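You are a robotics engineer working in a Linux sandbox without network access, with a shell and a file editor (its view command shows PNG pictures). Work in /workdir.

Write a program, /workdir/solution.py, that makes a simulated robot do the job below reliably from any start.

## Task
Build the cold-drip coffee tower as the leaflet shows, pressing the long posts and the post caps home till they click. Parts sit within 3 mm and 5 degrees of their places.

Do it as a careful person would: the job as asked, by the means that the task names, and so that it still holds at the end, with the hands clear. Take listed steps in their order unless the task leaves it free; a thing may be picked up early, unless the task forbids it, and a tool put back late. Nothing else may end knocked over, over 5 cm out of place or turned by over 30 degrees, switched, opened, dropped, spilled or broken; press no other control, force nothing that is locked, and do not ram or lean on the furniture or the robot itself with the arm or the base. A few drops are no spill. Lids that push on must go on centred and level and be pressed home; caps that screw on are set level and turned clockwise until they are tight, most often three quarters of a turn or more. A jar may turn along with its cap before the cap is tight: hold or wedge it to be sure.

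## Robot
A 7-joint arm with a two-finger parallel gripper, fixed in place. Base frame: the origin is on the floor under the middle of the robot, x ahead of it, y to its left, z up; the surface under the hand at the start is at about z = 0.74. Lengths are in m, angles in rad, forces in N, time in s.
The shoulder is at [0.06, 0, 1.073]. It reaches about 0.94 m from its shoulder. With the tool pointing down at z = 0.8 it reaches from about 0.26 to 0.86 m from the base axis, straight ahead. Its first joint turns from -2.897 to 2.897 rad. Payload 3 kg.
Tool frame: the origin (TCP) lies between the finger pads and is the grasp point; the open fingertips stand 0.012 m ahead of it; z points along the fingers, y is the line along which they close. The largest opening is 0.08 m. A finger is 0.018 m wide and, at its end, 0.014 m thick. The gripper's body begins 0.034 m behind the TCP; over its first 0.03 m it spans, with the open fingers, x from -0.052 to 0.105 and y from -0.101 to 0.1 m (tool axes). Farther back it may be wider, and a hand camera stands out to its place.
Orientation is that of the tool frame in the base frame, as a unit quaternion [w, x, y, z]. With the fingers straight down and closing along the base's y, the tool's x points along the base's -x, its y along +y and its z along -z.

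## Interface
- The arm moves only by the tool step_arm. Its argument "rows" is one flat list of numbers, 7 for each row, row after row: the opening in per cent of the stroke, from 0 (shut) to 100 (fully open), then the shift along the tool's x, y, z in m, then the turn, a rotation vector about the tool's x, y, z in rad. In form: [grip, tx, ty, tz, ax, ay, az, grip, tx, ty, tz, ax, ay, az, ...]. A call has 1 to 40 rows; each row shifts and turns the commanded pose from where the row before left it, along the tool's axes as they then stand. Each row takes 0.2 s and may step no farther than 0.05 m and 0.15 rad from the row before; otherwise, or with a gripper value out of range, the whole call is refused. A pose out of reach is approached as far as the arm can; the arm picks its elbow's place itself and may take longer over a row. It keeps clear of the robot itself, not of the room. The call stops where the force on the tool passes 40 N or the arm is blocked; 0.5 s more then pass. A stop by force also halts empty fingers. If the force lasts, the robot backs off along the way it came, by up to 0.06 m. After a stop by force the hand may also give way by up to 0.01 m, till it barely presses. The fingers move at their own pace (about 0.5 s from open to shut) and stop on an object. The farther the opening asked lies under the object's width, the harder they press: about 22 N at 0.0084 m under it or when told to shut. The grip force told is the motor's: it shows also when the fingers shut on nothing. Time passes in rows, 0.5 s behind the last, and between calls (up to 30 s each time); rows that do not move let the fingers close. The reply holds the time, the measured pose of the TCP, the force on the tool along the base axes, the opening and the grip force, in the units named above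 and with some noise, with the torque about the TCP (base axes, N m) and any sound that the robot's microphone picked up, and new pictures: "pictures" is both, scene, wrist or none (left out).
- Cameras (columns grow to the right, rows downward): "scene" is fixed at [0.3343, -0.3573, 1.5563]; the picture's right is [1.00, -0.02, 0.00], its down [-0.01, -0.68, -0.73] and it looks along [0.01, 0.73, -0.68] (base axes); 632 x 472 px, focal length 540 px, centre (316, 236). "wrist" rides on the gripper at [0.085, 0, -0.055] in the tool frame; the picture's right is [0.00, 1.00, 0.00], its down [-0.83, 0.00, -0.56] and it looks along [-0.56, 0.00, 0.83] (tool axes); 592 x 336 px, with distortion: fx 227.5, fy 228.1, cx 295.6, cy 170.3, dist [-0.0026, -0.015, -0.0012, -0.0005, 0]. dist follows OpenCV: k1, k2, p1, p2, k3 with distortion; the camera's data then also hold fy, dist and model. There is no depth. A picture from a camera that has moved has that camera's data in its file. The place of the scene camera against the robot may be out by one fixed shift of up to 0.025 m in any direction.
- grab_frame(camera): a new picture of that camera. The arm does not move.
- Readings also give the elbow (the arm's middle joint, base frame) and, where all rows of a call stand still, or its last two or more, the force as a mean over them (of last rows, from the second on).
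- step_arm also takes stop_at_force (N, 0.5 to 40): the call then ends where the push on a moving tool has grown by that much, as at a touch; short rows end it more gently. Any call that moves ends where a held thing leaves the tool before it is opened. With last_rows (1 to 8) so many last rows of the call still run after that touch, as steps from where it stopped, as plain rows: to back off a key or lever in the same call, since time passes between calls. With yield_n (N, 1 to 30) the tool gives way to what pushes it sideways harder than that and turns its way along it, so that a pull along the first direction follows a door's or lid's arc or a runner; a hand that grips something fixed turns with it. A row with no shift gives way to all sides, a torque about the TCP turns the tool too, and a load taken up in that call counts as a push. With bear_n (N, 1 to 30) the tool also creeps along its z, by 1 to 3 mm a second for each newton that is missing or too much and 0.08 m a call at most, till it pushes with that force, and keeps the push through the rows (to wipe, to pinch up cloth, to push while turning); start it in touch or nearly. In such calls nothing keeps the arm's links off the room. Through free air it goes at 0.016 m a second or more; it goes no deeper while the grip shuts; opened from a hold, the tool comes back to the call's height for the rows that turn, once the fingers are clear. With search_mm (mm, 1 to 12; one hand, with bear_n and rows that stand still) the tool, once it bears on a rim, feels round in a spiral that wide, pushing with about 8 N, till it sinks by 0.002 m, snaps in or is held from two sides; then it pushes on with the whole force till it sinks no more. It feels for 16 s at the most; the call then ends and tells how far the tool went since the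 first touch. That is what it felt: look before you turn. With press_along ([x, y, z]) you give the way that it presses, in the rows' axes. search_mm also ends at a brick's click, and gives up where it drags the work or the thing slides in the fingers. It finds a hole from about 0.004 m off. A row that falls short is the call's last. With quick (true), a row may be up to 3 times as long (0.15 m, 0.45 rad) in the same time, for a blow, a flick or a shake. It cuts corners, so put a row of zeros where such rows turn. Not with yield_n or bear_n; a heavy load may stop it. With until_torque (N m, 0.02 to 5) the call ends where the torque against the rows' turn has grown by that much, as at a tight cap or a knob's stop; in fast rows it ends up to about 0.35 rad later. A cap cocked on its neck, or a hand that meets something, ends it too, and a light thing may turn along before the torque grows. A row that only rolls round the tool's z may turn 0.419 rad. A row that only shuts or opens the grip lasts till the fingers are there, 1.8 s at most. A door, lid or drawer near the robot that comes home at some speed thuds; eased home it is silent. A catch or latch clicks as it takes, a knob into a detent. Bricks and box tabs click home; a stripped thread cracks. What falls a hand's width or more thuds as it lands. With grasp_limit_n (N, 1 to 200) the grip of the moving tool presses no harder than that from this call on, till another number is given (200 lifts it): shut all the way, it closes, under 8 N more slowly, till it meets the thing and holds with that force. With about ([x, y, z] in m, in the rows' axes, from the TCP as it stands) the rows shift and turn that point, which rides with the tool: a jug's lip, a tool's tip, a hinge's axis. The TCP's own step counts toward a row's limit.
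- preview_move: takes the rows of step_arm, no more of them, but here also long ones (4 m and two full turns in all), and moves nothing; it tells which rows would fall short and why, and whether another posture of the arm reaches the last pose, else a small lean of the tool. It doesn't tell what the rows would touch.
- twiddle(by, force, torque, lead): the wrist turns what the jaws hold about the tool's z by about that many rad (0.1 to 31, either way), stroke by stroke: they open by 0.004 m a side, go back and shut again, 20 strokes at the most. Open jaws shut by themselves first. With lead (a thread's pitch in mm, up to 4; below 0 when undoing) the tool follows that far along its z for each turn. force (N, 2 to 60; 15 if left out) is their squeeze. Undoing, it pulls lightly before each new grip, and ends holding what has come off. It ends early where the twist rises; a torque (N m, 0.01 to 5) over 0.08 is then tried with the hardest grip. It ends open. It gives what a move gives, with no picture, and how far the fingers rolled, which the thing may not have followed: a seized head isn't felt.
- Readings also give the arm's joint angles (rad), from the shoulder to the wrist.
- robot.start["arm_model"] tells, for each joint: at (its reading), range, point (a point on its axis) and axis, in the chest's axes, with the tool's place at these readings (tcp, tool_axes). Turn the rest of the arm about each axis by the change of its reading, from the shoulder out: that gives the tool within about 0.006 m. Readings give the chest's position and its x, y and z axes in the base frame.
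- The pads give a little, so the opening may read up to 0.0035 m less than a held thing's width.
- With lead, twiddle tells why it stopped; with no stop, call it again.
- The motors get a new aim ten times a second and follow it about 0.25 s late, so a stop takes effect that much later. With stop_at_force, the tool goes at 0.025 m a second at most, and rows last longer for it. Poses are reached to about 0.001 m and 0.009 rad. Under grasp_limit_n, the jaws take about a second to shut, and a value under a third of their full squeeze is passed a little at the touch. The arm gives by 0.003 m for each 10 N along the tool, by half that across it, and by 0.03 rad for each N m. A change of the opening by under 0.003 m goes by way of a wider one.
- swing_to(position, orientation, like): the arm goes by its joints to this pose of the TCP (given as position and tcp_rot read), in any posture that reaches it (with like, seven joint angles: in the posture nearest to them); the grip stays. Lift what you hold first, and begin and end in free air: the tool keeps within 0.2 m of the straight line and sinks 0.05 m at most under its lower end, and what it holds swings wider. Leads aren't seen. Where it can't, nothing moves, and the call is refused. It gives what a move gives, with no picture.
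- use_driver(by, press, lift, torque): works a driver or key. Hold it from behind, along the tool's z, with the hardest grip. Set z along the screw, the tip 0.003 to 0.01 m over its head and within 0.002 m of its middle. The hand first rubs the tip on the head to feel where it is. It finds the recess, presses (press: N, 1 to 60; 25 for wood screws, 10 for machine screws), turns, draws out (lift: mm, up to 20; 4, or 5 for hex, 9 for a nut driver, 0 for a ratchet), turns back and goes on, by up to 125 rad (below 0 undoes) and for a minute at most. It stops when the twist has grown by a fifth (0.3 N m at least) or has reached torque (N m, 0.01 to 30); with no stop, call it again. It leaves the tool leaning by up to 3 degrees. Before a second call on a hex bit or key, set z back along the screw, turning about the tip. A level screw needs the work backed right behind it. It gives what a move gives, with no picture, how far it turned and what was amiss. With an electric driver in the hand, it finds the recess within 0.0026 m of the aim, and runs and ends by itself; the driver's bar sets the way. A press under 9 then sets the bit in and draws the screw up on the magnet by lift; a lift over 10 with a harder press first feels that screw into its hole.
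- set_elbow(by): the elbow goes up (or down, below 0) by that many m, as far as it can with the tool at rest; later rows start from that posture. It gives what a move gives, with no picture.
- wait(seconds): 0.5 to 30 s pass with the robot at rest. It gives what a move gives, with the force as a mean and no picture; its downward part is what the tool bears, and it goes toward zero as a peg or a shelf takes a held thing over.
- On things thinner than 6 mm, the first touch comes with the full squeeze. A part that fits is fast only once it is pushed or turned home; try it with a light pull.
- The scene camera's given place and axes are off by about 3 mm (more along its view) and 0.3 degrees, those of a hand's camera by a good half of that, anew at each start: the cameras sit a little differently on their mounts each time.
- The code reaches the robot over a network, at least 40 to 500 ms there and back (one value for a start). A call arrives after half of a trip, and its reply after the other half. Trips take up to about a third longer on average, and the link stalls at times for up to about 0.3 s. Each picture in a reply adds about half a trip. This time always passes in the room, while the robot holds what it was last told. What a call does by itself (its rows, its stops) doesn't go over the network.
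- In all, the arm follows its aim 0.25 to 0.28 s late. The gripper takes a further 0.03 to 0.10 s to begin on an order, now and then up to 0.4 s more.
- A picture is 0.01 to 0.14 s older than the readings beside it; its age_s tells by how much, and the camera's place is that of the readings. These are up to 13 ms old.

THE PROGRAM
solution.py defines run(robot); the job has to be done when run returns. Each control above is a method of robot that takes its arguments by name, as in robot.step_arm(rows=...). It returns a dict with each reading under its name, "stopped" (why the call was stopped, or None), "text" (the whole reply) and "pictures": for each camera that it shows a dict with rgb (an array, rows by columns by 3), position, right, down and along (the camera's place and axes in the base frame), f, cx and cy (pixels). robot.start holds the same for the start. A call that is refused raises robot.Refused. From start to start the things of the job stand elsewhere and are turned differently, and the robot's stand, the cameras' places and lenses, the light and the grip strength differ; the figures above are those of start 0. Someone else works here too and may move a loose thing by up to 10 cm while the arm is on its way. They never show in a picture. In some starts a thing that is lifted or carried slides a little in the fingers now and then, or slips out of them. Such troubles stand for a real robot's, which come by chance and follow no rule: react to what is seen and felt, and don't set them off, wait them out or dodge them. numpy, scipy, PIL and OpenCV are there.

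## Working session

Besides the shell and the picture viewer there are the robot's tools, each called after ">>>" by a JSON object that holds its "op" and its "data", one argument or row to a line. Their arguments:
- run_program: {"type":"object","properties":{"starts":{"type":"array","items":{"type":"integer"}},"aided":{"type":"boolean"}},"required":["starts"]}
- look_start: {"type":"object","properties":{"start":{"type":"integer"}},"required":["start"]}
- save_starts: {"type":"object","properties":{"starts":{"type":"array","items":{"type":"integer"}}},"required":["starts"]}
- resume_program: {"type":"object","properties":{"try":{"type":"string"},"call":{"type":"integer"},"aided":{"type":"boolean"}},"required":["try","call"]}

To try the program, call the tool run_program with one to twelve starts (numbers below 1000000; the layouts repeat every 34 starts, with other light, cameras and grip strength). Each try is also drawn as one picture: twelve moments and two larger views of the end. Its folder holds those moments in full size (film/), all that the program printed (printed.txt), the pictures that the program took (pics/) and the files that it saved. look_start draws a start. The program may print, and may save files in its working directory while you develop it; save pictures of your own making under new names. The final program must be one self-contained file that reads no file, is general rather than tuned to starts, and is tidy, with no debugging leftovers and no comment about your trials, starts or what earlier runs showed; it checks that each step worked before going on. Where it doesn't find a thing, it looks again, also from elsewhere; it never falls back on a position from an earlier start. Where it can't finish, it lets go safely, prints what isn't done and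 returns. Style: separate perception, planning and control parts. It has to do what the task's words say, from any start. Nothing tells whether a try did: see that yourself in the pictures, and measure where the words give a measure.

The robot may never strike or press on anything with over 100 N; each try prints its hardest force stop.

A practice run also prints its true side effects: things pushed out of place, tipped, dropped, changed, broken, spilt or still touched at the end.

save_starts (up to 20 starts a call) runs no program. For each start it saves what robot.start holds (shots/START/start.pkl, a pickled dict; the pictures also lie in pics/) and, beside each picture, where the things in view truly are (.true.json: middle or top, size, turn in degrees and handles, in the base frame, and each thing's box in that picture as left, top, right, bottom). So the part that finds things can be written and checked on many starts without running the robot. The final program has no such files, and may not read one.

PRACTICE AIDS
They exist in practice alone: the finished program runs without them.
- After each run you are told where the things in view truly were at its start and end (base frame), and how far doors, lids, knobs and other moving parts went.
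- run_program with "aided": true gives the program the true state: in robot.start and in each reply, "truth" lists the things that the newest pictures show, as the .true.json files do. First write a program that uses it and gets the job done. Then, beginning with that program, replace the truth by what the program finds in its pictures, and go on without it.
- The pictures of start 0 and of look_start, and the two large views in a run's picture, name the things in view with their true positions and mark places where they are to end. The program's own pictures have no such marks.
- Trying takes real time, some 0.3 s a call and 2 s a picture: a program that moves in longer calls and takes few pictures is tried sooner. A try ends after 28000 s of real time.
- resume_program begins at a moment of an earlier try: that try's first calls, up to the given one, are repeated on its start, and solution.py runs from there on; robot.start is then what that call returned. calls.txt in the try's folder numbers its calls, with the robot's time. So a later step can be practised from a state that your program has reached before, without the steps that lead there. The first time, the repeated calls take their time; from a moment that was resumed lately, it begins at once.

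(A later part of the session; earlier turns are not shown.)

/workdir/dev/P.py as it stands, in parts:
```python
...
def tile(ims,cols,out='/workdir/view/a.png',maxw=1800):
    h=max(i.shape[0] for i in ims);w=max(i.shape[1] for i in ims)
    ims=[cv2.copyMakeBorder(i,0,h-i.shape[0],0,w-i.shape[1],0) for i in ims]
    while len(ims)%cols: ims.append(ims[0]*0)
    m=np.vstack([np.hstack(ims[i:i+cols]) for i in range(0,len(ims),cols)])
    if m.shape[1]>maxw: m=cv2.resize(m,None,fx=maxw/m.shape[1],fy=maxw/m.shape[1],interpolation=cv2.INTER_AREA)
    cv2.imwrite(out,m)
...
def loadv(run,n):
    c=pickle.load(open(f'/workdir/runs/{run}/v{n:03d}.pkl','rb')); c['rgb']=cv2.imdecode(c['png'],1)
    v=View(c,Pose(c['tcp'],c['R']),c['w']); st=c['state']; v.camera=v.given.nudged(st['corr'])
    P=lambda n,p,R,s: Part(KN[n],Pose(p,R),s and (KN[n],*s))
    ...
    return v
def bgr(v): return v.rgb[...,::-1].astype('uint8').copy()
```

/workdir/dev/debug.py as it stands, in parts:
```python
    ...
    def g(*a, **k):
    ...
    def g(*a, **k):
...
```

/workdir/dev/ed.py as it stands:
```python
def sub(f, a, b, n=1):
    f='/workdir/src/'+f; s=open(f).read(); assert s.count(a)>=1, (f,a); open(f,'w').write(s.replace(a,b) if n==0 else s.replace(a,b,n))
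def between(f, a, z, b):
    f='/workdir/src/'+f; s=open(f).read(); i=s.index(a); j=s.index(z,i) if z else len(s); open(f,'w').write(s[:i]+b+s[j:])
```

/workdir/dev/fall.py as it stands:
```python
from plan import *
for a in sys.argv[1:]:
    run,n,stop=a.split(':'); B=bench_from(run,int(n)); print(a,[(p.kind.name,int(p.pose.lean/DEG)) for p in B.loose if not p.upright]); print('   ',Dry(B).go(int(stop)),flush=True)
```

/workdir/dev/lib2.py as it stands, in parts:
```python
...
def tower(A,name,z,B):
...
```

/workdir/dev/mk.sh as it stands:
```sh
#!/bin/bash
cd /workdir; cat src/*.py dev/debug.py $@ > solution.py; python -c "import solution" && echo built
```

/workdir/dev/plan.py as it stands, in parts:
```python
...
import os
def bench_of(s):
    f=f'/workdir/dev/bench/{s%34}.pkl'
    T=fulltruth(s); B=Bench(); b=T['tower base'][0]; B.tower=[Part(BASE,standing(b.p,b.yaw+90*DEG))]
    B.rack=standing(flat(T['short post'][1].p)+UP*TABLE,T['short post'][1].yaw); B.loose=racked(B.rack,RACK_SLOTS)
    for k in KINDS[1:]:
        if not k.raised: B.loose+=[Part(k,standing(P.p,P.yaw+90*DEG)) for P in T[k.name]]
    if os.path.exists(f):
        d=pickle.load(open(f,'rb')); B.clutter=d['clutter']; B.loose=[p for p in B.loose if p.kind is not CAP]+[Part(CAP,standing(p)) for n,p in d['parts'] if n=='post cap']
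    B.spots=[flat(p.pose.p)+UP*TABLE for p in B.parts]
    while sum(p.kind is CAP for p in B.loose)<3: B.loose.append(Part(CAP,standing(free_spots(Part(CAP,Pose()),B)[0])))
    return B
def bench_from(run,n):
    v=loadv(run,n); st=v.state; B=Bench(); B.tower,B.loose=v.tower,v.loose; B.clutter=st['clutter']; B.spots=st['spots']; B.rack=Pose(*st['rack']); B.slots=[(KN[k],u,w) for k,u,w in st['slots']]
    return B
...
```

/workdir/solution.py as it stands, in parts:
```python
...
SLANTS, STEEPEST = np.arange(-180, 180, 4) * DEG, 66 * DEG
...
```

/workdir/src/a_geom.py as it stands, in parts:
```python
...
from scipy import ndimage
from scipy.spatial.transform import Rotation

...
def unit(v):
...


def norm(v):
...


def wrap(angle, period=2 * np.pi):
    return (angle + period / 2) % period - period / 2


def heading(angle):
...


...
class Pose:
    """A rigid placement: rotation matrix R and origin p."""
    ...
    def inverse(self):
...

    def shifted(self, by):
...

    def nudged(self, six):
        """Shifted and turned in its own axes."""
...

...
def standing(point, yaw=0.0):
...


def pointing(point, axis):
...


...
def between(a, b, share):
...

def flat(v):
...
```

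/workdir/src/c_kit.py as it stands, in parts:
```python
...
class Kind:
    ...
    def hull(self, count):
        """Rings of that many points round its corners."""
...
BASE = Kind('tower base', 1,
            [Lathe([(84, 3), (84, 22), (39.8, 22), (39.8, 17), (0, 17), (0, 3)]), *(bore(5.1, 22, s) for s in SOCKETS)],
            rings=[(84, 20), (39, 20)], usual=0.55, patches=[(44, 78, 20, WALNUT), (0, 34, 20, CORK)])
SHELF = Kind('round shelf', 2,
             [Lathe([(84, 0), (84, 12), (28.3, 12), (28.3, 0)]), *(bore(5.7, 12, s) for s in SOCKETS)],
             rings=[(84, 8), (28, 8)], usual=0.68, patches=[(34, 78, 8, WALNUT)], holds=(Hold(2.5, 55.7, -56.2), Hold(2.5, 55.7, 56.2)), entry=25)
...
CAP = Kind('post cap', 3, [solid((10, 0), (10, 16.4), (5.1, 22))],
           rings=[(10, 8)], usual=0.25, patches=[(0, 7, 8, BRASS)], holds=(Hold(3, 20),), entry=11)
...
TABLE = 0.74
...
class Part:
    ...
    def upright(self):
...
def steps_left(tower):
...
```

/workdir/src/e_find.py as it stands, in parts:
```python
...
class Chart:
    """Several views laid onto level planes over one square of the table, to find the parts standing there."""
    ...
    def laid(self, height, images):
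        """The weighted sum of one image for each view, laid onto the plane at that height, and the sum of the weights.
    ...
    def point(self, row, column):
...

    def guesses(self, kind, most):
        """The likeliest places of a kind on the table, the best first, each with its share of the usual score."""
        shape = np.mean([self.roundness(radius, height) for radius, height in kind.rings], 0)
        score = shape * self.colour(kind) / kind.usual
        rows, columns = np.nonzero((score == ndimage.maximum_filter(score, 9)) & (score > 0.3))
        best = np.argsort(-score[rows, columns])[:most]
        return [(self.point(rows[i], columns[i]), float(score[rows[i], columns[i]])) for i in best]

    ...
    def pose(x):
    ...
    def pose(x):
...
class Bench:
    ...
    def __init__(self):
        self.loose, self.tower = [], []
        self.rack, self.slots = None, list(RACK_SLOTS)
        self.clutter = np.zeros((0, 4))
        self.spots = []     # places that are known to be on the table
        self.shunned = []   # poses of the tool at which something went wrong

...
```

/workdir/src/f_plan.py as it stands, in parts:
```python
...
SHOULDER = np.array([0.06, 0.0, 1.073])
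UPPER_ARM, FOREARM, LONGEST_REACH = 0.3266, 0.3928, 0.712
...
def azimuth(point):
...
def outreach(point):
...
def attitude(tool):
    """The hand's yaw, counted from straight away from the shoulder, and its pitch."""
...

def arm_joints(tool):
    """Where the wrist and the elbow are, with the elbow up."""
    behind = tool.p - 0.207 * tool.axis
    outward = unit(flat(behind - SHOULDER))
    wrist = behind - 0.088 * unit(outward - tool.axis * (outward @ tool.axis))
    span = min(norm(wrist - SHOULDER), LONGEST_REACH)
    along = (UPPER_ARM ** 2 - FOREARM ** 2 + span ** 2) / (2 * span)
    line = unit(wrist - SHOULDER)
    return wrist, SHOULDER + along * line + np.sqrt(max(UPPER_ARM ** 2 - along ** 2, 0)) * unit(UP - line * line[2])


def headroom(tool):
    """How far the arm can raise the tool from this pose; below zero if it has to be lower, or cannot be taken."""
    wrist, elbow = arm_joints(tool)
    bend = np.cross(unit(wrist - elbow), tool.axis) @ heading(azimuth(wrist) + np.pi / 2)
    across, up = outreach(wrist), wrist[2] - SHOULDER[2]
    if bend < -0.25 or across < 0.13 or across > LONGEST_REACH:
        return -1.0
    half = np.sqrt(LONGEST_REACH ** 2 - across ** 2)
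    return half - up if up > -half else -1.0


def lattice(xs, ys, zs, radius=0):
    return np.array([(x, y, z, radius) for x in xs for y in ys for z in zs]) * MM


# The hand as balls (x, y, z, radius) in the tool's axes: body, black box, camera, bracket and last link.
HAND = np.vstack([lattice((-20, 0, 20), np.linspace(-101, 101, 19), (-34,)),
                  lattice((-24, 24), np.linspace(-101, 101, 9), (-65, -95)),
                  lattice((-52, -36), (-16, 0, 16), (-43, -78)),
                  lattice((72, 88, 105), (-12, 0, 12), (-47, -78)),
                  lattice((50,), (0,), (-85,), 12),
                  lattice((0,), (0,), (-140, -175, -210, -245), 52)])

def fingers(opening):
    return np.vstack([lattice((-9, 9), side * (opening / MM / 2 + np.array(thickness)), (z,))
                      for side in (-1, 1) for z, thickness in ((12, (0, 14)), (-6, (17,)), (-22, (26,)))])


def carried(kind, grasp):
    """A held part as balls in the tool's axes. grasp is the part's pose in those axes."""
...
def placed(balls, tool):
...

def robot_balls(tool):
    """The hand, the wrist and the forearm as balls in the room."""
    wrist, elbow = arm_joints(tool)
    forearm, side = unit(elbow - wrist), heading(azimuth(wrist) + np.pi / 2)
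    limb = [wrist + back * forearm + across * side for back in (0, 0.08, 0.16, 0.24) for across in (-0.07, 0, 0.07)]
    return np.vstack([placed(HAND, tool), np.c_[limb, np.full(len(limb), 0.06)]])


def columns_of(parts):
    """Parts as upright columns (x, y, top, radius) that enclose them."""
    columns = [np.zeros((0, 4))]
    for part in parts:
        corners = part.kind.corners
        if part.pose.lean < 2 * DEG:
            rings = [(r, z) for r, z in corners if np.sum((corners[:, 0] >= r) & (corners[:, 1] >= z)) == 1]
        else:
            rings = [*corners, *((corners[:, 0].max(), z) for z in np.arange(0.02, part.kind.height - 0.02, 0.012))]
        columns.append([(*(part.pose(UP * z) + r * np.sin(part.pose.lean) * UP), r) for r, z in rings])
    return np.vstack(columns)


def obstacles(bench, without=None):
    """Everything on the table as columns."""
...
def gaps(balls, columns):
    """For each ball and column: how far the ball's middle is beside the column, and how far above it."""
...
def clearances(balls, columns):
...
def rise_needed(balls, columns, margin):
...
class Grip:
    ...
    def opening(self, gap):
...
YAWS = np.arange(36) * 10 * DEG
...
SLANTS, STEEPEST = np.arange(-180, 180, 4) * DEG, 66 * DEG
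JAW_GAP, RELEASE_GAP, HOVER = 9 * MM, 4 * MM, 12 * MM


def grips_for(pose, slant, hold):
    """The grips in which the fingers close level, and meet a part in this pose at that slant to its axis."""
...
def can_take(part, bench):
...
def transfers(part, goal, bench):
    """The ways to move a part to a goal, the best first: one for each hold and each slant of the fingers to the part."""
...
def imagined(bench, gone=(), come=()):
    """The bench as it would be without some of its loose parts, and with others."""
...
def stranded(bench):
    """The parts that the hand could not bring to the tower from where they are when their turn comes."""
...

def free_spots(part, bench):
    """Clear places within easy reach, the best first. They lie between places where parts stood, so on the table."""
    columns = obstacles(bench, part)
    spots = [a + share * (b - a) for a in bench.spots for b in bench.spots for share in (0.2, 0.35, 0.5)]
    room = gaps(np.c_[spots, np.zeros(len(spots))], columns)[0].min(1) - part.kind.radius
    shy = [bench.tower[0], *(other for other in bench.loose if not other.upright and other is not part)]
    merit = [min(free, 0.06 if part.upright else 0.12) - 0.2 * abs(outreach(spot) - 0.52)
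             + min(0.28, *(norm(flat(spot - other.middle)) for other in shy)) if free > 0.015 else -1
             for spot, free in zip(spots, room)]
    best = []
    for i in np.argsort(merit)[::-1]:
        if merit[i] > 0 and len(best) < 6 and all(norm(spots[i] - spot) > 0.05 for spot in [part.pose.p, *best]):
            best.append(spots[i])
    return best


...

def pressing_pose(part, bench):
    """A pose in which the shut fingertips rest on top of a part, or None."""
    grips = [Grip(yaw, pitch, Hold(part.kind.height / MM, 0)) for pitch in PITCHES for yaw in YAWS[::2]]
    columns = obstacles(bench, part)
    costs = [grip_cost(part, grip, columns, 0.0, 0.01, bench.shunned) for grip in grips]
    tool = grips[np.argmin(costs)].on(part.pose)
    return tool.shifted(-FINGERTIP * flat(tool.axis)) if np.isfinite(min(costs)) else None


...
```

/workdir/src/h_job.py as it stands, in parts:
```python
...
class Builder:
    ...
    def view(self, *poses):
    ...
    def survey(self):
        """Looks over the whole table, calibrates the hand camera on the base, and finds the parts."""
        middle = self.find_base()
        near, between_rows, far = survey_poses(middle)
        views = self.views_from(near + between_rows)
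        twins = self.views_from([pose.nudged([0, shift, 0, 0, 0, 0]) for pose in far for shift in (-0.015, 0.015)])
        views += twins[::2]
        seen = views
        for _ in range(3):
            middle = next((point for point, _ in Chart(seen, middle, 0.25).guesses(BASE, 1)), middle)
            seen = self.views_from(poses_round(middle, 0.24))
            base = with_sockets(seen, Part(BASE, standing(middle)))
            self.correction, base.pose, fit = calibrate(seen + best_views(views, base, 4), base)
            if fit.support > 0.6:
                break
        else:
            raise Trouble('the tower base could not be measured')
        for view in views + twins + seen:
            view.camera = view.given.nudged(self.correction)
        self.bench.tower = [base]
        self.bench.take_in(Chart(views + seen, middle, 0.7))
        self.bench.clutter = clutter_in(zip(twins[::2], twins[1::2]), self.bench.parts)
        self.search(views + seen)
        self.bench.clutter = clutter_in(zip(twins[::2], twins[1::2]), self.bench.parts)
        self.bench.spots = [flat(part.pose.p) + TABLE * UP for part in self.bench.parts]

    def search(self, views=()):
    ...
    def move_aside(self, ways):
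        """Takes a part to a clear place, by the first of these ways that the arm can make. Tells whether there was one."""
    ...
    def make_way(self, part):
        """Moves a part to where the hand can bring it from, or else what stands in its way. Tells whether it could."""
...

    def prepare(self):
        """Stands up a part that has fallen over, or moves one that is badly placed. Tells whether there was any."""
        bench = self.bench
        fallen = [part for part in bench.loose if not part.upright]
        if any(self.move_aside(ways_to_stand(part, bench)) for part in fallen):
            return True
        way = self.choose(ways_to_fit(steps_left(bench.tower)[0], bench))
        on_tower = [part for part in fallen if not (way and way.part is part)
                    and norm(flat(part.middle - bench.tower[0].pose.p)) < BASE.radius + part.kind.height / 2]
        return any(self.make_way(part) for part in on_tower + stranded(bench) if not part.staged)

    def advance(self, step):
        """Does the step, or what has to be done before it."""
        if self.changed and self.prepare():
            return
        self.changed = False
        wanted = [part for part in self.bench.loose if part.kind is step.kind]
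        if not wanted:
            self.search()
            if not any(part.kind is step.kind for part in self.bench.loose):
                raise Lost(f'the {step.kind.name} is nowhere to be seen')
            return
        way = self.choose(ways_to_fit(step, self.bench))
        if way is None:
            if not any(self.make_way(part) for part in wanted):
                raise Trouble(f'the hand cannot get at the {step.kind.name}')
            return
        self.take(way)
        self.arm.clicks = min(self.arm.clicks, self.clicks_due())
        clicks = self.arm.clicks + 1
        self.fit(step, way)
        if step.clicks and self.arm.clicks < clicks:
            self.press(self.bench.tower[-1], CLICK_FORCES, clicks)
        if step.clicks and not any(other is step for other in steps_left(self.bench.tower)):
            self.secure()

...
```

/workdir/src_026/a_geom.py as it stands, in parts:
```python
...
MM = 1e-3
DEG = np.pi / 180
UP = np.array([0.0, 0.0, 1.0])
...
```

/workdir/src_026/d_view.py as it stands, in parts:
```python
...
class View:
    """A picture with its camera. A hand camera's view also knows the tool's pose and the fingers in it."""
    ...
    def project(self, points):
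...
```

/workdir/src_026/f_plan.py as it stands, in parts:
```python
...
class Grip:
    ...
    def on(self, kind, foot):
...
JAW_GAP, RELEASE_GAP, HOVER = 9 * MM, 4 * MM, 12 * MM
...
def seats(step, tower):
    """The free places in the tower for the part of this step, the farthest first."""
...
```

```bash
cd /workdir/dev; cat > /tmp/d.py <<'E'
import sys; sys.path.insert(0,'/workdir/dev')
from plan import *
B=bench_from('029_start73',42); p=[p for p in B.loose if not p.upright][0]
others=obstacles(B,p)
for h in p.kind.spare[:4]:
  for grip in [g for s in SLANTS for g in grips_for(p.pose,s,h) if abs(g.pitch)<2*DEG]:
    tool=grip.on(p.pose); body,tips=robot_balls(tool),placed(fingers(grip.opening(JAW_GAP)),tool.shifted(5*MM*UP))
    a,b=clearances(body,others),clearances(tips,others)
    bp=placed(body,p.pose.inverse()); bp[:,2]=np.where(bp[:,2]<0,p.kind.height-bp[:,2],bp[:,2])
    load=placed(carried(p.kind,tool.inverse()@p.pose),tool)
    print(h.height,'turn %.0f room %.3f need %.3f'%(attitude(tool)[0]/DEG,headroom(tool),rise_needed(np.vstack([body,load]),others,.02)),'body %.3f'%a.min(),others[a.argmin()],'tips %.3f'%b.min(),others[b.argmin()],'self %.3f'%clearances(bp,columns_of([Part(p.kind,Pose())])).min())
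E
python /tmp/d.py
```

```text
16 turn -66 room 0.366 need 0.172 body -0.020 [0.58 0.37 0.94 0.01] tips 0.014 [0.74 0.34 0.76 0.02] self 0.011
16 turn 114 room 0.366 need 0.172 body -0.020 [0.58 0.37 0.94 0.01] tips 0.014 [0.74 0.34 0.76 0.02] self 0.019
40 turn -67 room 0.385 need 0.172 body -0.018 [0.58 0.37 0.94 0.  ] tips 0.035 [0.56 0.43 0.76 0.08] self 0.010
40 turn 113 room 0.385 need 0.172 body -0.018 [0.58 0.37 0.94 0.  ] tips 0.035 [0.56 0.43 0.76 0.08] self 0.018
65 turn -69 room 0.399 need 0.172 body -0.026 [0.58 0.37 0.94 0.  ] tips 0.011 [0.56 0.43 0.76 0.08] self 0.015
65 turn 111 room 0.399 need 0.172 body -0.026 [0.58 0.37 0.94 0.  ] tips 0.011 [0.56 0.43 0.76 0.08] self 0.018
90 turn -71 room 0.411 need 0.172 body -0.022 [0.58 0.37 0.94 0.  ] tips 0.001 [0.56 0.43 0.76 0.08] self 0.018
90 turn 109 room 0.411 need 0.172 body -0.022 [0.58 0.37 0.94 0.  ] tips 0.001 [0.56 0.43 0.76 0.08] self 0.018
```

```bash
cd /workdir/dev; cat > /tmp/d.py <<'E'
import sys; sys.path.insert(0,'/workdir/dev')
from P import *
ims=[]
for s in range(34):
    st=pickle.load(open(f'/workdir/shots/{s}/start.pkl','rb')); v=View(st['pictures']['scene']); m=st['arm_model']; c=np.array(st['chest position'])
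    w=np.array(m['point'][5])+c; ax=np.array(m['axis'][5]); el=np.array(m['point'][3])+c
    px=v.project(w[None])[0]
    if not(60<px[0]<570 and 50<px[1]<400): continue
    im=bgr(v); f=unit(el-w); n=np.cross(ax,f); im=cv2.resize(im,None,fx=2,fy=2)
    for lat,col in ((-.13,(0,0,255)),(-.056,(0,165,255)),(.056,(255,200,0)),(.13,(255,0,0))):
        ring=w+lat*ax+.052*(np.cos(np.linspace(0,6.28,40))[:,None]*f+np.sin(np.linspace(0,6.28,40))[:,None]*n)
        cv2.polylines(im,[(v.project(ring)*2).astype(np.int32)],True,col,1,cv2.LINE_AA)
    x,y=(px*2).astype(int); ims.append(im[max(y-200,0):y+260,max(x-230,0):x+230]); print(s,ax@heading(azimuth(w)+np.pi/2),end='; ')
tile(ims[:8],4)
E
python /tmp/d.py
```

```text
8 0.999974466425041; 11 1.0000012299528467; 17 0.9999954428598662; 31 0.999989502194063; 
```

View /workdir/view/a.png

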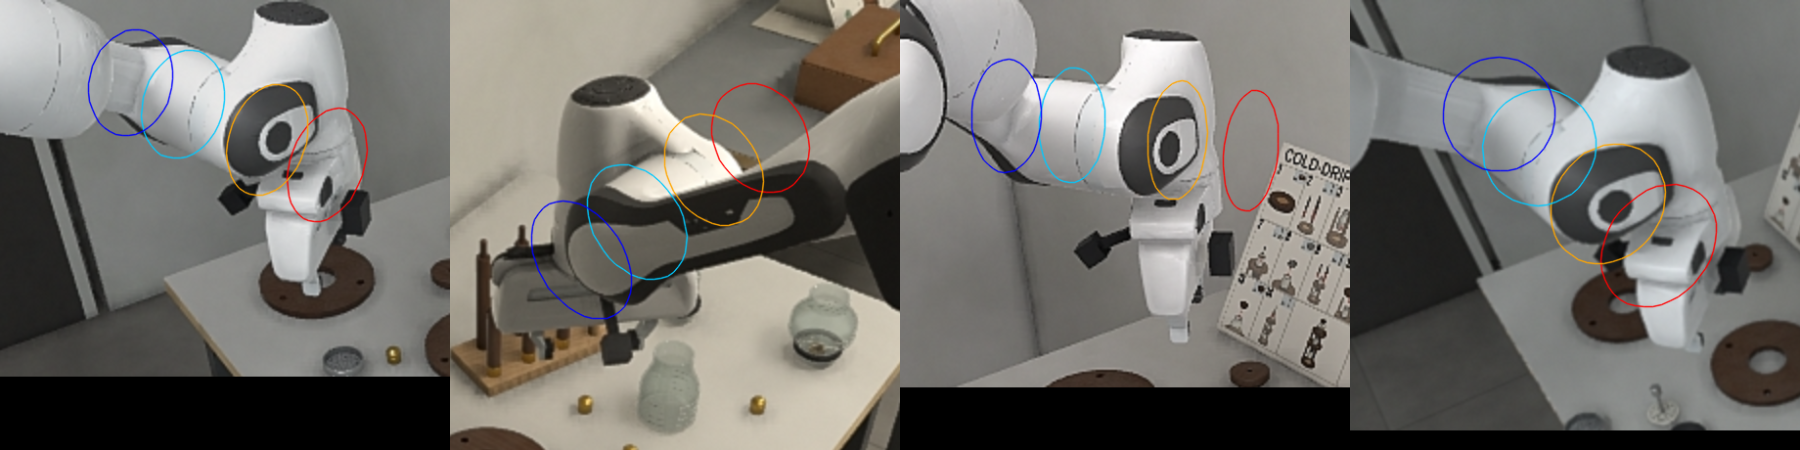

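```bash
cd /workdir; python - <<'E'
exec(open('dev/ed.py').read())
between('f_plan.py', "def arm_joints(", "def lattice(", '''def arm_joints(tool):
    """Where the wrist and the elbow are, with the elbow up, and the wrist's hinge, which points to the arm's left."""
    behind = tool.p - 0.207 * tool.axis
    hinge = left = heading(azimuth(behind) + np.pi / 2)
    for _ in range(3):
        wrist = behind - 0.088 * unit(cross(tool.axis, hinge))
        span, line = min(norm(wrist - SHOULDER), LONGEST_REACH), unit(wrist - SHOULDER)
        along = (UPPER_ARM ** 2 - FOREARM ** 2 + span ** 2) / (2 * span)
        elbow = SHOULDER + along * line + np.sqrt(max(UPPER_ARM ** 2 - along ** 2, 0)) * unit(UP - line * line[2])
        hinge = cross(unit(wrist - elbow), tool.axis)
        hinge = unit(hinge * np.sign(hinge @ left) + 0.1 * left)
    return wrist, elbow, hinge


def headroom(tool):
    """How far the arm can raise the tool from this pose; below zero if it has to be lower, or cannot be taken."""
    wrist, elbow, hinge = arm_joints(tool)
    bend = cross(unit(wrist - elbow), tool.axis) @ hinge
    across, up = outreach(wrist), wrist[2] - SHOULDER[2]
    if bend < -0.25 or across < 0.13 or across > LONGEST_REACH:
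        return -1.0
    half = np.sqrt(LONGEST_REACH ** 2 - across ** 2)
    return half - up if up > -half else -1.0


''')
between('f_plan.py', "def robot_balls(", "def columns_of(", '''def robot_balls(tool):
    """The hand, the wrist and the forearm as balls in the room."""
    wrist, elbow, hinge = arm_joints(tool)
    limb = wrist + LIMB[:, :2] @ [unit(elbow - wrist), hinge]
    return np.vstack([placed(HAND, tool), np.c_[limb, LIMB[:, 2]]])


''')
sub('f_plan.py', "\n\ndef fingers(", '''# The wrist and the forearm as balls (toward the elbow, along the wrist's hinge, radius).
LIMB = np.array([(0, -5, 58), (0, 35, 58), (0, 78, 58), (60, 85, 52), (120, 75, 55), (180, 35, 68), (250, 0, 75)]) * MM


def fingers(''')
sub('a_geom.py', "def wrap(", '''def cross(a, b):
    return np.array([a[1] * b[2] - a[2] * b[1], a[2] * b[0] - a[0] * b[2], a[0] * b[1] - a[1] * b[0]])


def wrap(''')
sub('e_find.py', "    def guesses(self, kind, most):", '''    def table_points(self, parts):
        """Points well inside the table's edges: where it is seen bare, and between the parts that stand on it."""
        white, cover = self.laid(0, lambda view, lay: lay(np.float32(np.abs(view.tint / [0.35, 0.1, 0.1]).max(2) < 1)))
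        table = np.uint8(white > 0.6 * cover + 0.02)
        cells = np.int32([(point - self.corner)[:2] / self.CELL for part in parts for point in part.pose(part.kind.hull(8))])
        cv2.fillConvexPoly(table, cv2.convexHull(cells), 1)
        regions = ndimage.label(cv2.distanceTransform(table, cv2.DIST_L2, 3) > 0.03 / self.CELL)[0]
        rows, columns = np.nonzero((regions == np.bincount(regions[regions > 0]).argmax())[::8, ::8])
        return np.array([self.point(8 * row, 8 * column) for row, column in zip(rows, columns)])

    def guesses(self, kind, most):''')
sub('e_find.py', "        self.spots = []     # places that are known to be on the table\n        self.shunned = []   #", "        self.spots = np.zeros((0, 3))   # places that are known to be on the table\n        self.shunned = []               #")
sub('h_job.py', "        self.bench.spots = [flat(part.pose.p) + TABLE * UP for part in self.bench.parts]\n", "        self.bench.spots = Chart(views + seen, middle, 0.7).table_points(self.bench.parts)\n")
E
cat > /tmp/d.py <<'E'
import sys; sys.path.insert(0,'/workdir/dev')
from plan import *
ims=[]
for run in ['029_start71','029_start72','029_start73','027_start39','027_start46','027_start47','027_start49','027_start65']:
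    B=bench_from(run,20); corr=loadv(run,20).state['corr']; V=[loadv(run,n) for n in list(range(7))+list(range(7,17,2))+[17,18,19]]
    for v in V: v.camera=v.given.nudged(corr)
    C=Chart(V,B.tower[0].pose.p,.7); S=C.table_points(B.parts)
    im=np.dstack([(lambda a:a[0]/(a[1]+1e-6))(C.laid(0,lambda v,lay:lay(np.float32(v.rgb[...,c])))) for c in (2,1,0)]).astype('uint8').copy()
    for p in S: cv2.circle(im,tuple(((p-C.corner)[:2]/C.CELL).astype(int)),1,(0,160,0) if outreach(p)<.68 else (0,0,255),-1)
    ims.append(cv2.resize(im[::-1],(450,450),interpolation=cv2.INTER_AREA))
tile(ims,4)
E
python /tmp/d.py
```

```text
(no output)
```

View /workdir/view/a.png

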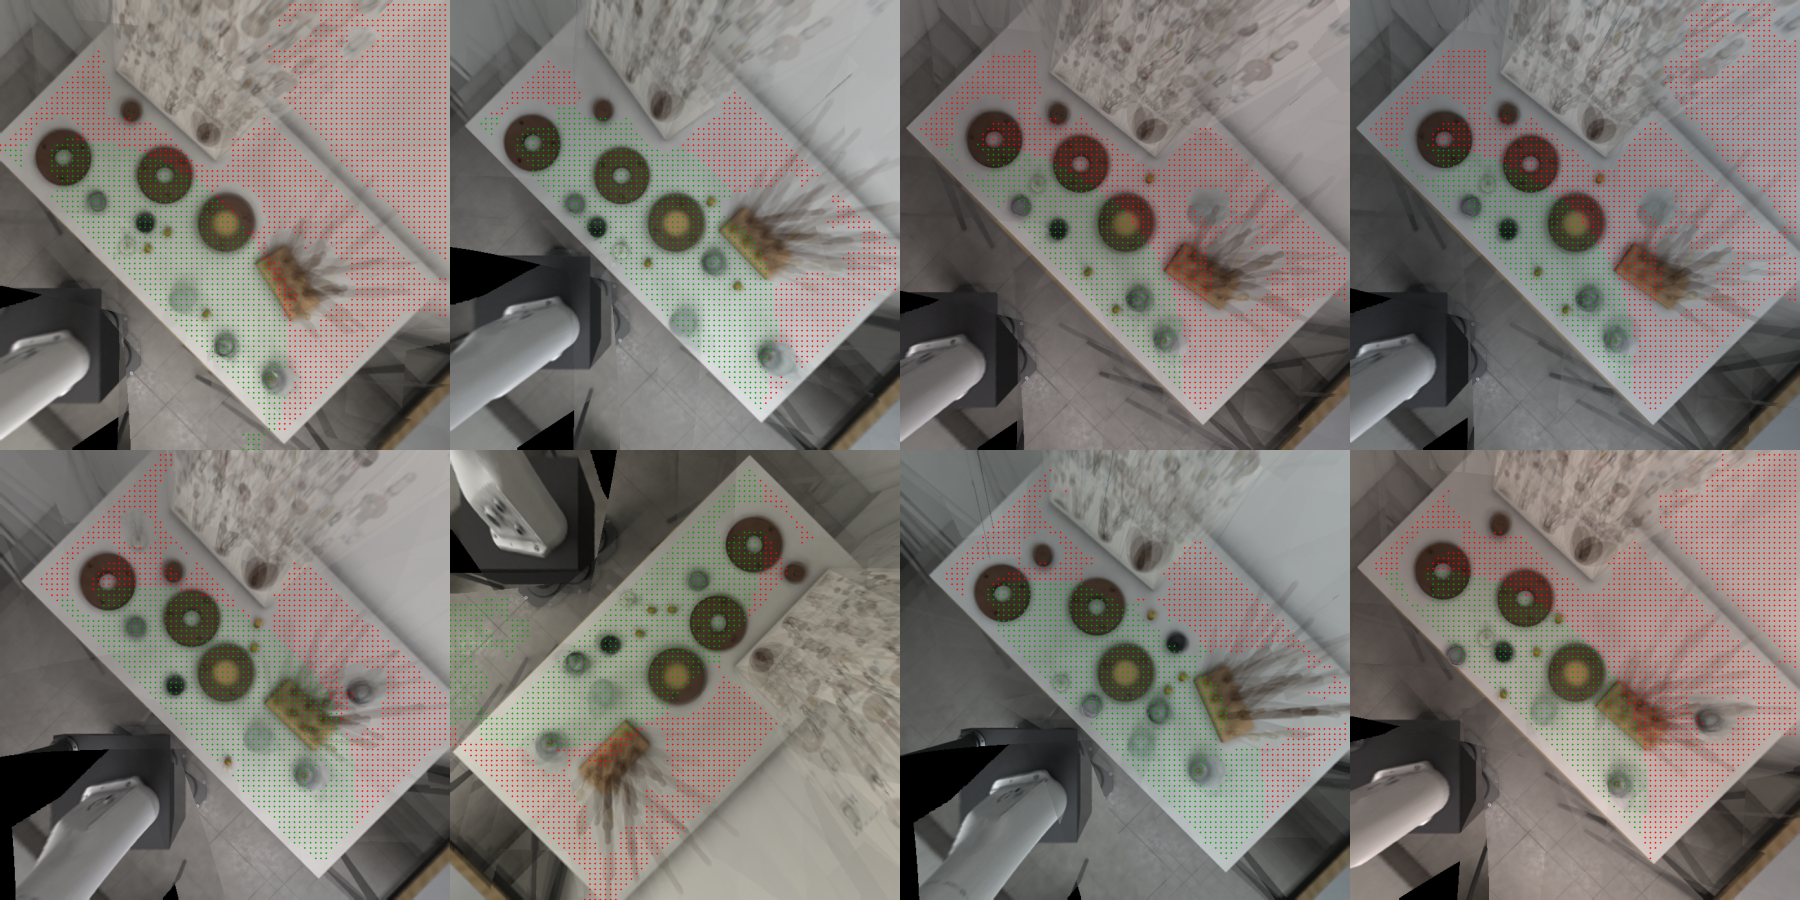

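```bash
cd /workdir; python - <<'E'
exec(open('dev/ed.py').read())
between('e_find.py', "    def table_points(", "    def guesses(", '''    def table_points(self, parts):
        """Points (x, y, z, distance to the edge) of the table: between the parts, and beside them where it is seen bare."""
        white, cover = self.laid(0, lambda view, lay: lay(np.float32(np.abs(view.tint / [0.35, 0.1, 0.1]).max(2) < 1)))
        cells = np.int32([(point - self.corner)[:2] / self.CELL for part in parts for point in part.pose(part.kind.hull(8))])
        among = cv2.fillConvexPoly(np.zeros(white.shape, np.uint8), cv2.convexHull(cells), 1) > 0
        beside = (ndimage.distance_transform_edt(~among) * self.CELL < 0.13) & (white > 0.7 * cover + 0.05)
        inset = ndimage.distance_transform_edt(among | beside) * self.CELL
        regions = ndimage.label(inset > 0.02)[0]
        rows, columns = 8 * np.array(np.nonzero((regions == np.bincount(regions[regions > 0]).argmax())[::8, ::8]))
        return np.array([(*self.point(row, column), inset[row, column]) for row, column in zip(rows, columns)])

''')
sub('e_find.py', "np.zeros((0, 3))   # places that are known to be on the table", "np.zeros((0, 4))   # points of the table, each with its distance to the edge")
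between('f_plan.py', "def free_spots(", "def pressing_pose(", '''def free_poses(part, shapes, bench, most):
    """Clear places within easy reach for a part in one of these poses about the origin, the best first."""
    columns, spots, table = obstacles(bench, part), bench.spots[:, :3], KDTree(bench.spots[:, :2])
    shy = [bench.tower[0], *(other for other in bench.loose if not other.upright and other is not part)]
    ease = np.min([np.hypot(*(spots - other.middle).T[:2]) for other in shy], 0).clip(0, 0.28)
    ease -= 0.4 * np.abs(np.hypot(*(spots - SHOULDER).T[:2]) - 0.54)
    options = []
    for shape in shapes:
        room = np.full(len(spots), 0.06)
        for x, y, _, radius in columns_of([Part(part.kind, shape)]):
            off, nearest = table.query(spots[:, :2] + [x, y])
            room = np.minimum(room, gaps(np.c_[spots + [x, y, 0], room], columns)[0].min(1) - radius)
            room = np.minimum(room, bench.spots[nearest, 3] - off - radius - 0.015)
        options += [(2 * free + easy, shape.shifted(spot)) for spot, free, easy in zip(spots, room, ease) if free > 0.012]
    best = [part.pose]
    for _, pose in sorted(options, key=lambda option: -option[0]):
        if len(best) <= most and all(norm(pose.p - other.p) + 0.08 * norm(pose.axis - other.axis) > 0.05 for other in best):
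            best.append(pose)
    return best[1:]


def ways_to_stand(part, bench):
    """The ways to stand a part in a clear place."""
    if part.kind.stands and can_take(part, bench):
        for pose in free_poses(part, [standing((0, 0, 0), part.pose.yaw)], bench, 8):
            yield from transfers(part, pose, bench)


def onward_cost(part, bench):
    """How awkward it is to set a fallen part upright: on the table, or else in its seat if that is ready."""
    step = next(step for step in steps_left(bench.tower) if step.kind is part.kind)
    ready = any(other.kind is step.guide for other in bench.tower)
    way = next(chain(ways_to_stand(part, bench), transfers(part, seats(step, bench.tower)[0], bench) if ready else ()), None)
    return way.cost if way else np.inf


def ways_to_lay(part, bench):
    """The ways to lay a fallen part in a clear place from which it is easier to set upright."""
    kind = part.kind
    if part.upright or kind is SHELF or not can_take(part, bench):
        return
    shapes = [pointing(kind.radius * UP - kind.height / 2 * heading(yaw), heading(yaw)) for yaw in YAWS[::3]]
    awkward = []
    for pose in free_poses(part, shapes, bench, 30):
        laid = Part(kind, pose)
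        way = next(transfers(part, pose, bench), None)
        cost = onward_cost(laid, imagined(bench, gone=[part], come=[laid])) if way else np.inf
        if cost < EASY:
            yield way
        elif way:
            awkward.append((cost, way))
    yield from (way for _, way in sorted(awkward, key=lambda option: option[0]))


''')
sub('f_plan.py', "JAW_GAP, RELEASE_GAP, HOVER = 9 * MM, 4 * MM, 12 * MM\n", "JAW_GAP, RELEASE_GAP, HOVER = 9 * MM, 4 * MM, 12 * MM\nEASY = 24   # the cost up to which a fallen part is set upright straight away\n")
sub('a_geom.py', "from scipy.spatial.transform", "from scipy.spatial import KDTree\nfrom scipy.spatial.transform")
between('h_job.py', "    def prepare(", "    def advance(", '''    def prepare(self):
        """Sees to one part that has fallen over or is badly placed. Tells whether there was any."""
        bench = self.bench
        for part in [part for part in bench.loose if not part.upright]:
            in_turn = part.kind is steps_left(bench.tower)[0].kind
            by_tower = norm(flat(part.middle - bench.tower[0].pose.p)) < BASE.radius + part.kind.height / 2
            awkward = onward_cost(part, bench) > EASY if in_turn or part.kind.stands else by_tower
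            if awkward and not part.staged and self.move_aside(ways_to_lay(part, bench)):
                return True
            if self.move_aside(ways_to_stand(part, bench)):
                return True
        return any(self.make_way(part) for part in stranded(bench) if not part.staged)

''')
s=open('dev/plan.py').read()
s=s.replace("    B.spots=[flat(p.pose.p)+UP*TABLE for p in B.parts]\n","    B.spots=hull_spots(B)\n").replace("free_spots(Part(CAP,Pose()),B)[0])","free_poses(Part(CAP,Pose()),[Pose()],B,1)[0].p)")
s=s.replace("def bench_of","""def hull_spots(B):
    C=Chart([],B.tower[0].pose.p,.7); C.laid=lambda *a:(np.zeros((C.size,C.size)),np.zeros((C.size,C.size))); return C.table_points(B.parts)
def seen_spots(run,B):
    corr=loadv(run,20).state['corr']; V=[loadv(run,n) for n in list(range(7))+list(range(7,17,2))+[17,18,19]]
    for v in V: v.camera=v.given.nudged(corr)
    return Chart(V,B.tower[0].pose.p,.7).table_points(loadv(run,20).tower+loadv(run,20).loose)
def bench_of""",1)
s=s.replace("B.spots=st['spots'];","B.spots=st['spots'] if np.shape(st['spots'])[1]==4 else seen_spots(run,B);")
open('dev/plan.py','w').write(s)
E
export OMP_NUM_THREADS=1; cd dev;  python fall.py 029_start72:35:4 > /tmp/p1 2>&1 & python fall.py 029_start73:42:4; wait; cat /tmp/p1; python plan.py 5 12 15 25 > /tmp/p1 2>&1 & python plan.py 29 30 31 10 ; wait; cat /tmp/p1
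```

```text
029_start73:42:4 [('long post', 76)]
    LAY lopo:-15>-2h40/33, lopo:26>-64h165/22 | 194 123 | 17s
029_start72:35:4 [('long post', 97)]
    LAY lopo:1>-6h115/7, lopo:26>-64h143/22 | 216 111 42 | 34s
29 r0.47 STAND poca:0/1 | 42 42 42 | 30s
30 r0.47 STAND fuli:0/4 | 42 42 42 | 33s
31 r0.58 grcy:34/12 | 42 42 42 | 23s
10 r0.77 vane:27/11 | 42 42 42 | 21s
5 r0.66 STAND glca:20/3 | 42 42 42 | 26s
12 r0.49 STAND poca:20/8 | 42 42 42 | 34s
15 r0.46 STAND fuli:0/1, poca:-34/36 | 42 167 42 | 36s
25 r0.58 STAND fuli:10/2, STAND poca:10/7 | 42 42 42 | 47s
```

```bash
cd /workdir; cat > dev/drops.json <<'E'
{"74":{"drops":[["long post",1,0.3]],"stop":4,"setbacks":4},
 "71":{"drops":[["long post",1,0.6]],"stop":4,"setbacks":4},
 "72":{"drops":[["long post",2,0.95]],"stop":4,"setbacks":4},
 "73":{"drops":[["long post",3,0.6]],"stop":4,"setbacks":4},
 "75":{"drops":[["long post",2,0.4]],"stop":4,"setbacks":4},
 "76":{"drops":[["long post",3,0.25]],"stop":4,"setbacks":4}}
E
dev/mk.sh dev/drop.py
```

```text
built
```

>>> {"op": "run_program", "data": {
  "starts": [71,72,73,74,75,76]
}}

```text
start 71: the program ran to its end; ended at 151 s after 51 calls; force stops 0; side effects: drip long0 is still touched; picture: runs/030_start71/film.png
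truly, at the start (base frame, m): tower base middle [0.545, 0.415, 0.751], turned -72.0 degrees; short post middle [0.666, 0.29, 0.822], turned -58.0 degrees; short post middle [0.696, 0.242, 0.822], turned -58.0 degrees; short post middle [0.726, 0.195, 0.822], turned -58.0 degrees; round shelf middle [0.359, 0.564, 0.746], turned -52.0 degrees; round shelf middle [0.047, 0.62, 0.746], turned 59.0 degrees; glass carafe middle [0.408, 0.181, 0.792], turned -82.0 degrees; funnel lid middle [0.298, 0.415, 0.75], turned 43.0 degrees; grounds cylinder middle [0.538, 0.041, 0.777], turned 117.0 degrees; filter disc middle [0.242, 0.347, 0.769], turned 136.0 degrees; shower lid middle [0.15, 0.481, 0.749], turned -51.0 degrees; water flask middle [0.685, -0.058, 0.792], turned -99.0 degrees; flask lid middle [0.255, 0.758, 0.75], turned 61.0 degrees; valve needle middle [0.754, 0.15, 0.807], turned -58.0 degrees; long post middle [0.723, 0.304, 0.839], turned -58.0 degrees; post cap middle [0.367, 0.389, 0.751], turned 119.0 degrees
truly, at the end (base frame, m): tower base middle [0.545, 0.415, 0.751], turned -72.0 degrees; short post middle [0.666, 0.29, 0.822], turned -58.0 degrees; short post middle [0.696, 0.242, 0.822], turned -58.0 degrees; short post middle [0.726, 0.195, 0.822], turned -58.0 degrees; round shelf middle [0.359, 0.564, 0.746], turned -52.0 degrees; round shelf middle [0.047, 0.62, 0.746], turned 59.0 degrees; glass carafe middle [0.408, 0.181, 0.792], turned -82.0 degrees; funnel lid middle [0.298, 0.415, 0.75], turned 43.0 degrees; grounds cylinder middle [0.538, 0.041, 0.777], turned 117.0 degrees; filter disc middle [0.242, 0.347, 0.769], turned 136.0 degrees; shower lid middle [0.15, 0.481, 0.749], turned -51.0 degrees; water flask middle [0.685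, -0.058, 0.792], turned -99.0 degrees; flask lid middle [0.255, 0.758, 0.75], turned 61.0 degrees; valve needle middle [0.754, 0.15, 0.807], turned -58.0 degrees; long post middle [0.679, 0.331, 0.871], turned -72.0 degrees; post cap middle [0.367, 0.389, 0.751], turned 119.0 degrees
EXCEPTION

start 72: the program ran to its end; ended at 244 s after 85 calls; force stops 0; side effects: drip long1 is still touched; picture: runs/030_start72/film.png
truly, at the start (base frame, m): tower base middle [0.425, 0.315, 0.751], turned -131.0 degrees; short post middle [0.589, 0.297, 0.822], turned -46.0 degrees; short post middle [0.627, 0.256, 0.822], turned -46.0 degrees; short post middle [0.666, 0.216, 0.822], turned -46.0 degrees; round shelf middle [0.26, 0.463, 0.746], turned -59.0 degrees; round shelf middle [-0.013, 0.564, 0.746], turned 147.0 degrees; glass carafe middle [0.444, 0.01, 0.792], turned 175.0 degrees; funnel lid middle [0.185, 0.302, 0.75], turned 101.0 degrees; grounds cylinder middle [0.535, 0.194, 0.777], turned -124.0 degrees; filter disc middle [0.258, 0.233, 0.769], turned 108.0 degrees; shower lid middle [0.118, 0.372, 0.749], turned -61.0 degrees; water flask middle [0.706, -0.091, 0.792], turned -7.0 degrees; flask lid middle [0.203, 0.659, 0.75], turned -51.0 degrees; valve needle middle [0.703, 0.178, 0.807], turned -46.0 degrees; long post middle [0.641, 0.323, 0.839], turned -46.0 degrees; post cap middle [0.34, 0.194, 0.751], turned 134.0 degrees
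truly, at the end (base frame, m): tower base middle [0.425, 0.315, 0.751], turned -131.0 degrees; short post middle [0.589, 0.297, 0.822], turned -46.0 degrees; short post middle [0.627, 0.256, 0.822], turned -46.0 degrees; short post middle [0.666, 0.216, 0.822], turned -46.0 degrees; round shelf middle [0.26, 0.463, 0.746], turned -59.0 degrees; round shelf middle [-0.013, 0.564, 0.746], turned 147.0 degrees; glass carafe middle [0.444, 0.01, 0.792], turned 175.0 degrees; funnel lid middle [0.185, 0.302, 0.75], turned 101.0 degrees; grounds cylinder middle [0.535, 0.194, 0.777], turned -124.0 degrees; filter disc middle [0.258, 0.233, 0.769], turned 108.0 degrees; shower lid middle [0.118, 0.372, 0.749], turned -61.0 degrees; water flask middle [0.706, -0.091, 0.792], turned -7.0 degrees; flask lid middle [0.203, 0.659, 0.75], turned -51.0 degrees; valve needle middle [0.703, 0.178, 0.807], turned -46.0 degrees; long post middle [0.363, 0.293, 0.844], turned 19.0 degrees; post cap middle [0.34, 0.194, 0.751], turned 134.0 degrees
EXCEPTION

start 73: the program ran to its end; ended at 505 s after 165 calls; force stops 0; side effects: drip long2 is still touched; picture: runs/030_start73/film.png
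truly, at the start (base frame, m): tower base middle [0.557, 0.428, 0.751], turned -39.0 degrees; short post middle [0.706, 0.292, 0.822], turned -35.0 degrees; short post middle [0.751, 0.26, 0.822], turned -35.0 degrees; short post middle [0.797, 0.227, 0.822], turned -35.0 degrees; round shelf middle [0.42, 0.612, 0.746], turned 34.0 degrees; round shelf middle [0.154, 0.688, 0.746], turned 85.0 degrees; glass carafe middle [0.785, 0.46, 0.792], turned 123.0 degrees; funnel lid middle [0.349, 0.408, 0.75], turned -39.0 degrees; grounds cylinder middle [0.59, 0.194, 0.777], turned -42.0 degrees; filter disc middle [0.288, 0.551, 0.769], turned -43.0 degrees; shower lid middle [0.235, 0.479, 0.749], turned -22.0 degrees; water flask middle [0.673, 0.072, 0.792], turned -27.0 degrees; flask lid middle [0.349, 0.762, 0.75], turned 58.0 degrees; valve needle middle [0.84, 0.197, 0.807], turned -35.0 degrees; long post middle [0.753, 0.327, 0.839], turned -35.0 degrees; post cap middle [0.527, 0.165, 0.751], turned -48.0 degrees
truly, at the end (base frame, m): tower base middle [0.557, 0.428, 0.751], turned -39.0 degrees; short post middle [0.706, 0.292, 0.822], turned -35.0 degrees; short post middle [0.751, 0.26, 0.822], turned -35.0 degrees; short post middle [0.797, 0.227, 0.822], turned -35.0 degrees; round shelf middle [0.42, 0.612, 0.746], turned 34.0 degrees; round shelf middle [0.154, 0.688, 0.746], turned 85.0 degrees; glass carafe middle [0.822, 0.522, 0.792], turned 127.0 degrees; funnel lid middle [0.349, 0.408, 0.75], turned -39.0 degrees; grounds cylinder middle [0.59, 0.194, 0.777], turned -42.0 degrees; filter disc middle [0.288, 0.551, 0.769], turned -43.0 degrees; shower lid middle [0.235, 0.479, 0.749], turned -22.0 degrees; water flask middle [0.673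, 0.072, 0.792], turned -27.0 degrees; flask lid middle [0.349, 0.762, 0.75], turned 58.0 degrees; valve needle middle [0.84, 0.197, 0.807], turned -35.0 degrees; long post middle [0.613, 0.458, 0.772], turned 35.0 degrees; post cap middle [0.527, 0.165, 0.751], turned -48.0 degrees
Setback: the glass carafe is not where it was.
Setback: the part slipped out of the fingers.
EXCEPTION

start 74: the program ran to its end; ended at 174 s after 57 calls; force stops 0; side effects: drip long0 is still touched; picture: runs/030_start74/film.png
truly, at the start (base frame, m): tower base middle [0.424, 0.388, 0.751], turned 134.0 degrees; short post middle [0.649, 0.327, 0.822], turned -46.0 degrees; short post middle [0.688, 0.286, 0.822], turned -46.0 degrees; short post middle [0.727, 0.246, 0.822], turned -46.0 degrees; round shelf middle [0.294, 0.547, 0.746], turned -43.0 degrees; round shelf middle [0.045, 0.642, 0.746], turned -3.0 degrees; glass carafe middle [0.487, 0.194, 0.792], turned 63.0 degrees; funnel lid middle [0.241, 0.334, 0.75], turned -134.0 degrees; grounds cylinder middle [0.525, 0.01, 0.777], turned -64.0 degrees; filter disc middle [0.198, 0.716, 0.769], turned -133.0 degrees; shower lid middle [0.14, 0.41, 0.749], turned -56.0 degrees; water flask middle [0.691, 0.094, 0.792], turned -150.0 degrees; flask lid middle [0.248, 0.777, 0.75], turned -83.0 degrees; valve needle middle [0.764, 0.208, 0.807], turned -46.0 degrees; long post middle [0.702, 0.353, 0.839], turned -46.0 degrees; post cap middle [0.186, 0.47, 0.751], turned 68.0 degrees
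truly, at the end (base frame, m): tower base middle [0.424, 0.388, 0.751], turned 134.0 degrees; short post middle [0.649, 0.327, 0.822], turned -46.0 degrees; short post middle [0.688, 0.286, 0.822], turned -46.0 degrees; short post middle [0.727, 0.246, 0.822], turned -46.0 degrees; round shelf middle [0.294, 0.547, 0.746], turned -43.0 degrees; round shelf middle [0.045, 0.642, 0.746], turned -3.0 degrees; glass carafe middle [0.487, 0.194, 0.792], turned 63.0 degrees; funnel lid middle [0.241, 0.334, 0.75], turned -134.0 degrees; grounds cylinder middle [0.525, 0.01, 0.777], turned -64.0 degrees; filter disc middle [0.198, 0.716, 0.769], turned -133.0 degrees; shower lid middle [0.14, 0.41, 0.749], turned -56.0 degrees; water flask middle [0.691, 0.094, 0.792], turned -150.0 degrees; flask lid middle [0.248, 0.777, 0.75], turned -83.0 degrees; valve needle middle [0.764, 0.208, 0.807], turned -46.0 degrees; long post middle [0.702, 0.353, 0.873], turned -46.0 degrees; post cap middle [0.186, 0.47, 0.751], turned 68.0 degrees
EXCEPTION

start 75: the program ran to its end; ended at 196 s after 76 calls; force stops 0; side effects: drip long1 is still touched; picture: runs/030_start75/film.png
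truly, at the start (base frame, m): tower base middle [0.589, 0.076, 0.751], turned -15.0 degrees; short post middle [0.745, -0.034, 0.822], turned -95.0 degrees; short post middle [0.741, -0.09, 0.822], turned -95.0 degrees; short post middle [0.736, -0.145, 0.822], turned -95.0 degrees; round shelf middle [0.662, 0.316, 0.746], turned -97.0 degrees; round shelf middle [0.579, 0.538, 0.746], turned 102.0 degrees; glass carafe middle [0.465, -0.171, 0.792], turned 93.0 degrees; funnel lid middle [0.435, 0.219, 0.75], turned -83.0 degrees; grounds cylinder middle [0.643, -0.219, 0.777], turned 161.0 degrees; filter disc middle [0.523, 0.346, 0.769], turned -171.0 degrees; shower lid middle [0.441, 0.377, 0.749], turned 53.0 degrees; water flask middle [0.522, -0.315, 0.792], turned -105.0 degrees; flask lid middle [0.743, 0.546, 0.75], turned -146.0 degrees; valve needle middle [0.731, -0.198, 0.807], turned -95.0 degrees; long post middle [0.8, -0.056, 0.839], turned -95.0 degrees; post cap middle [0.482, -0.062, 0.751], turned 108.0 degrees
truly, at the end (base frame, m): tower base middle [0.589, 0.076, 0.751], turned -15.0 degrees; short post middle [0.745, -0.034, 0.822], turned -95.0 degrees; short post middle [0.741, -0.09, 0.822], turned -95.0 degrees; short post middle [0.736, -0.145, 0.822], turned -95.0 degrees; round shelf middle [0.662, 0.316, 0.746], turned -97.0 degrees; round shelf middle [0.579, 0.538, 0.746], turned 102.0 degrees; glass carafe middle [0.465, -0.171, 0.792], turned 93.0 degrees; funnel lid middle [0.435, 0.219, 0.75], turned -83.0 degrees; grounds cylinder middle [0.643, -0.219, 0.777], turned 161.0 degrees; filter disc middle [0.523, 0.346, 0.769], turned -171.0 degrees; shower lid middle [0.441, 0.377, 0.749], turned 53.0 degrees; water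 flask middle [0.522, -0.315, 0.792], turned -105.0 degrees; flask lid middle [0.743, 0.546, 0.75], turned -146.0 degrees; valve needle middle [0.731, -0.198, 0.807], turned -95.0 degrees; long post middle [0.525, 0.059, 0.844], turned -155.0 degrees; post cap middle [0.482, -0.062, 0.751], turned 108.0 degrees
EXCEPTION

start 76: the program ran to its end; ended at 283 s after 113 calls; force stops 0; side effects: drip long2 is still touched; picture: runs/030_start76/film.png
truly, at the start (base frame, m): tower base middle [0.522, 0.465, 0.751], turned 143.0 degrees; short post middle [0.672, 0.331, 0.822], turned -76.0 degrees; short post middle [0.685, 0.276, 0.822], turned -76.0 degrees; short post middle [0.699, 0.222, 0.822], turned -76.0 degrees; round shelf middle [0.384, 0.655, 0.746], turned 135.0 degrees; round shelf middle [0.109, 0.756, 0.746], turned 30.0 degrees; glass carafe middle [0.555, 0.155, 0.792], turned 60.0 degrees; funnel lid middle [0.32, 0.441, 0.75], turned 48.0 degrees; grounds cylinder middle [0.655, 0.051, 0.777], turned 28.0 degrees; filter disc middle [0.369, 0.337, 0.769], turned -177.0 degrees; shower lid middle [0.203, 0.577, 0.749], turned -32.0 degrees; water flask middle [0.831, 0.025, 0.792], turned 16.0 degrees; flask lid middle [0.3, 0.801, 0.75], turned -7.0 degrees; valve needle middle [0.711, 0.17, 0.807], turned -76.0 degrees; long post middle [0.731, 0.327, 0.839], turned -76.0 degrees; post cap middle [0.592, 0.359, 0.751], turned 35.0 degrees
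truly, at the end (base frame, m): tower base middle [0.522, 0.465, 0.751], turned 143.0 degrees; short post middle [0.672, 0.331, 0.822], turned -76.0 degrees; short post middle [0.685, 0.277, 0.822], turned -76.0 degrees; short post middle [0.699, 0.222, 0.822], turned -76.0 degrees; round shelf middle [0.384, 0.655, 0.746], turned 135.0 degrees; round shelf middle [0.109, 0.756, 0.746], turned 30.0 degrees; glass carafe middle [0.555, 0.155, 0.792], turned 60.0 degrees; funnel lid middle [0.32, 0.441, 0.75], turned 48.0 degrees; grounds cylinder middle [0.655, 0.051, 0.777], turned 28.0 degrees; filter disc middle [0.369, 0.337, 0.769], turned -177.0 degrees; shower lid middle [0.203, 0.577, 0.749], turned -32.0 degrees; water flask middle [0.831, 0.025, 0.792], turned 16.0 degrees; flask lid middle [0.3, 0.801, 0.75], turned -7.0 degrees; valve needle middle [0.711, 0.17, 0.807], turned -76.0 degrees; long post middle [0.497, 0.525, 0.844], turned -107.0 degrees; post cap middle [0.242, 0.486, 0.751], turned -144.0 degrees
EXCEPTION
```

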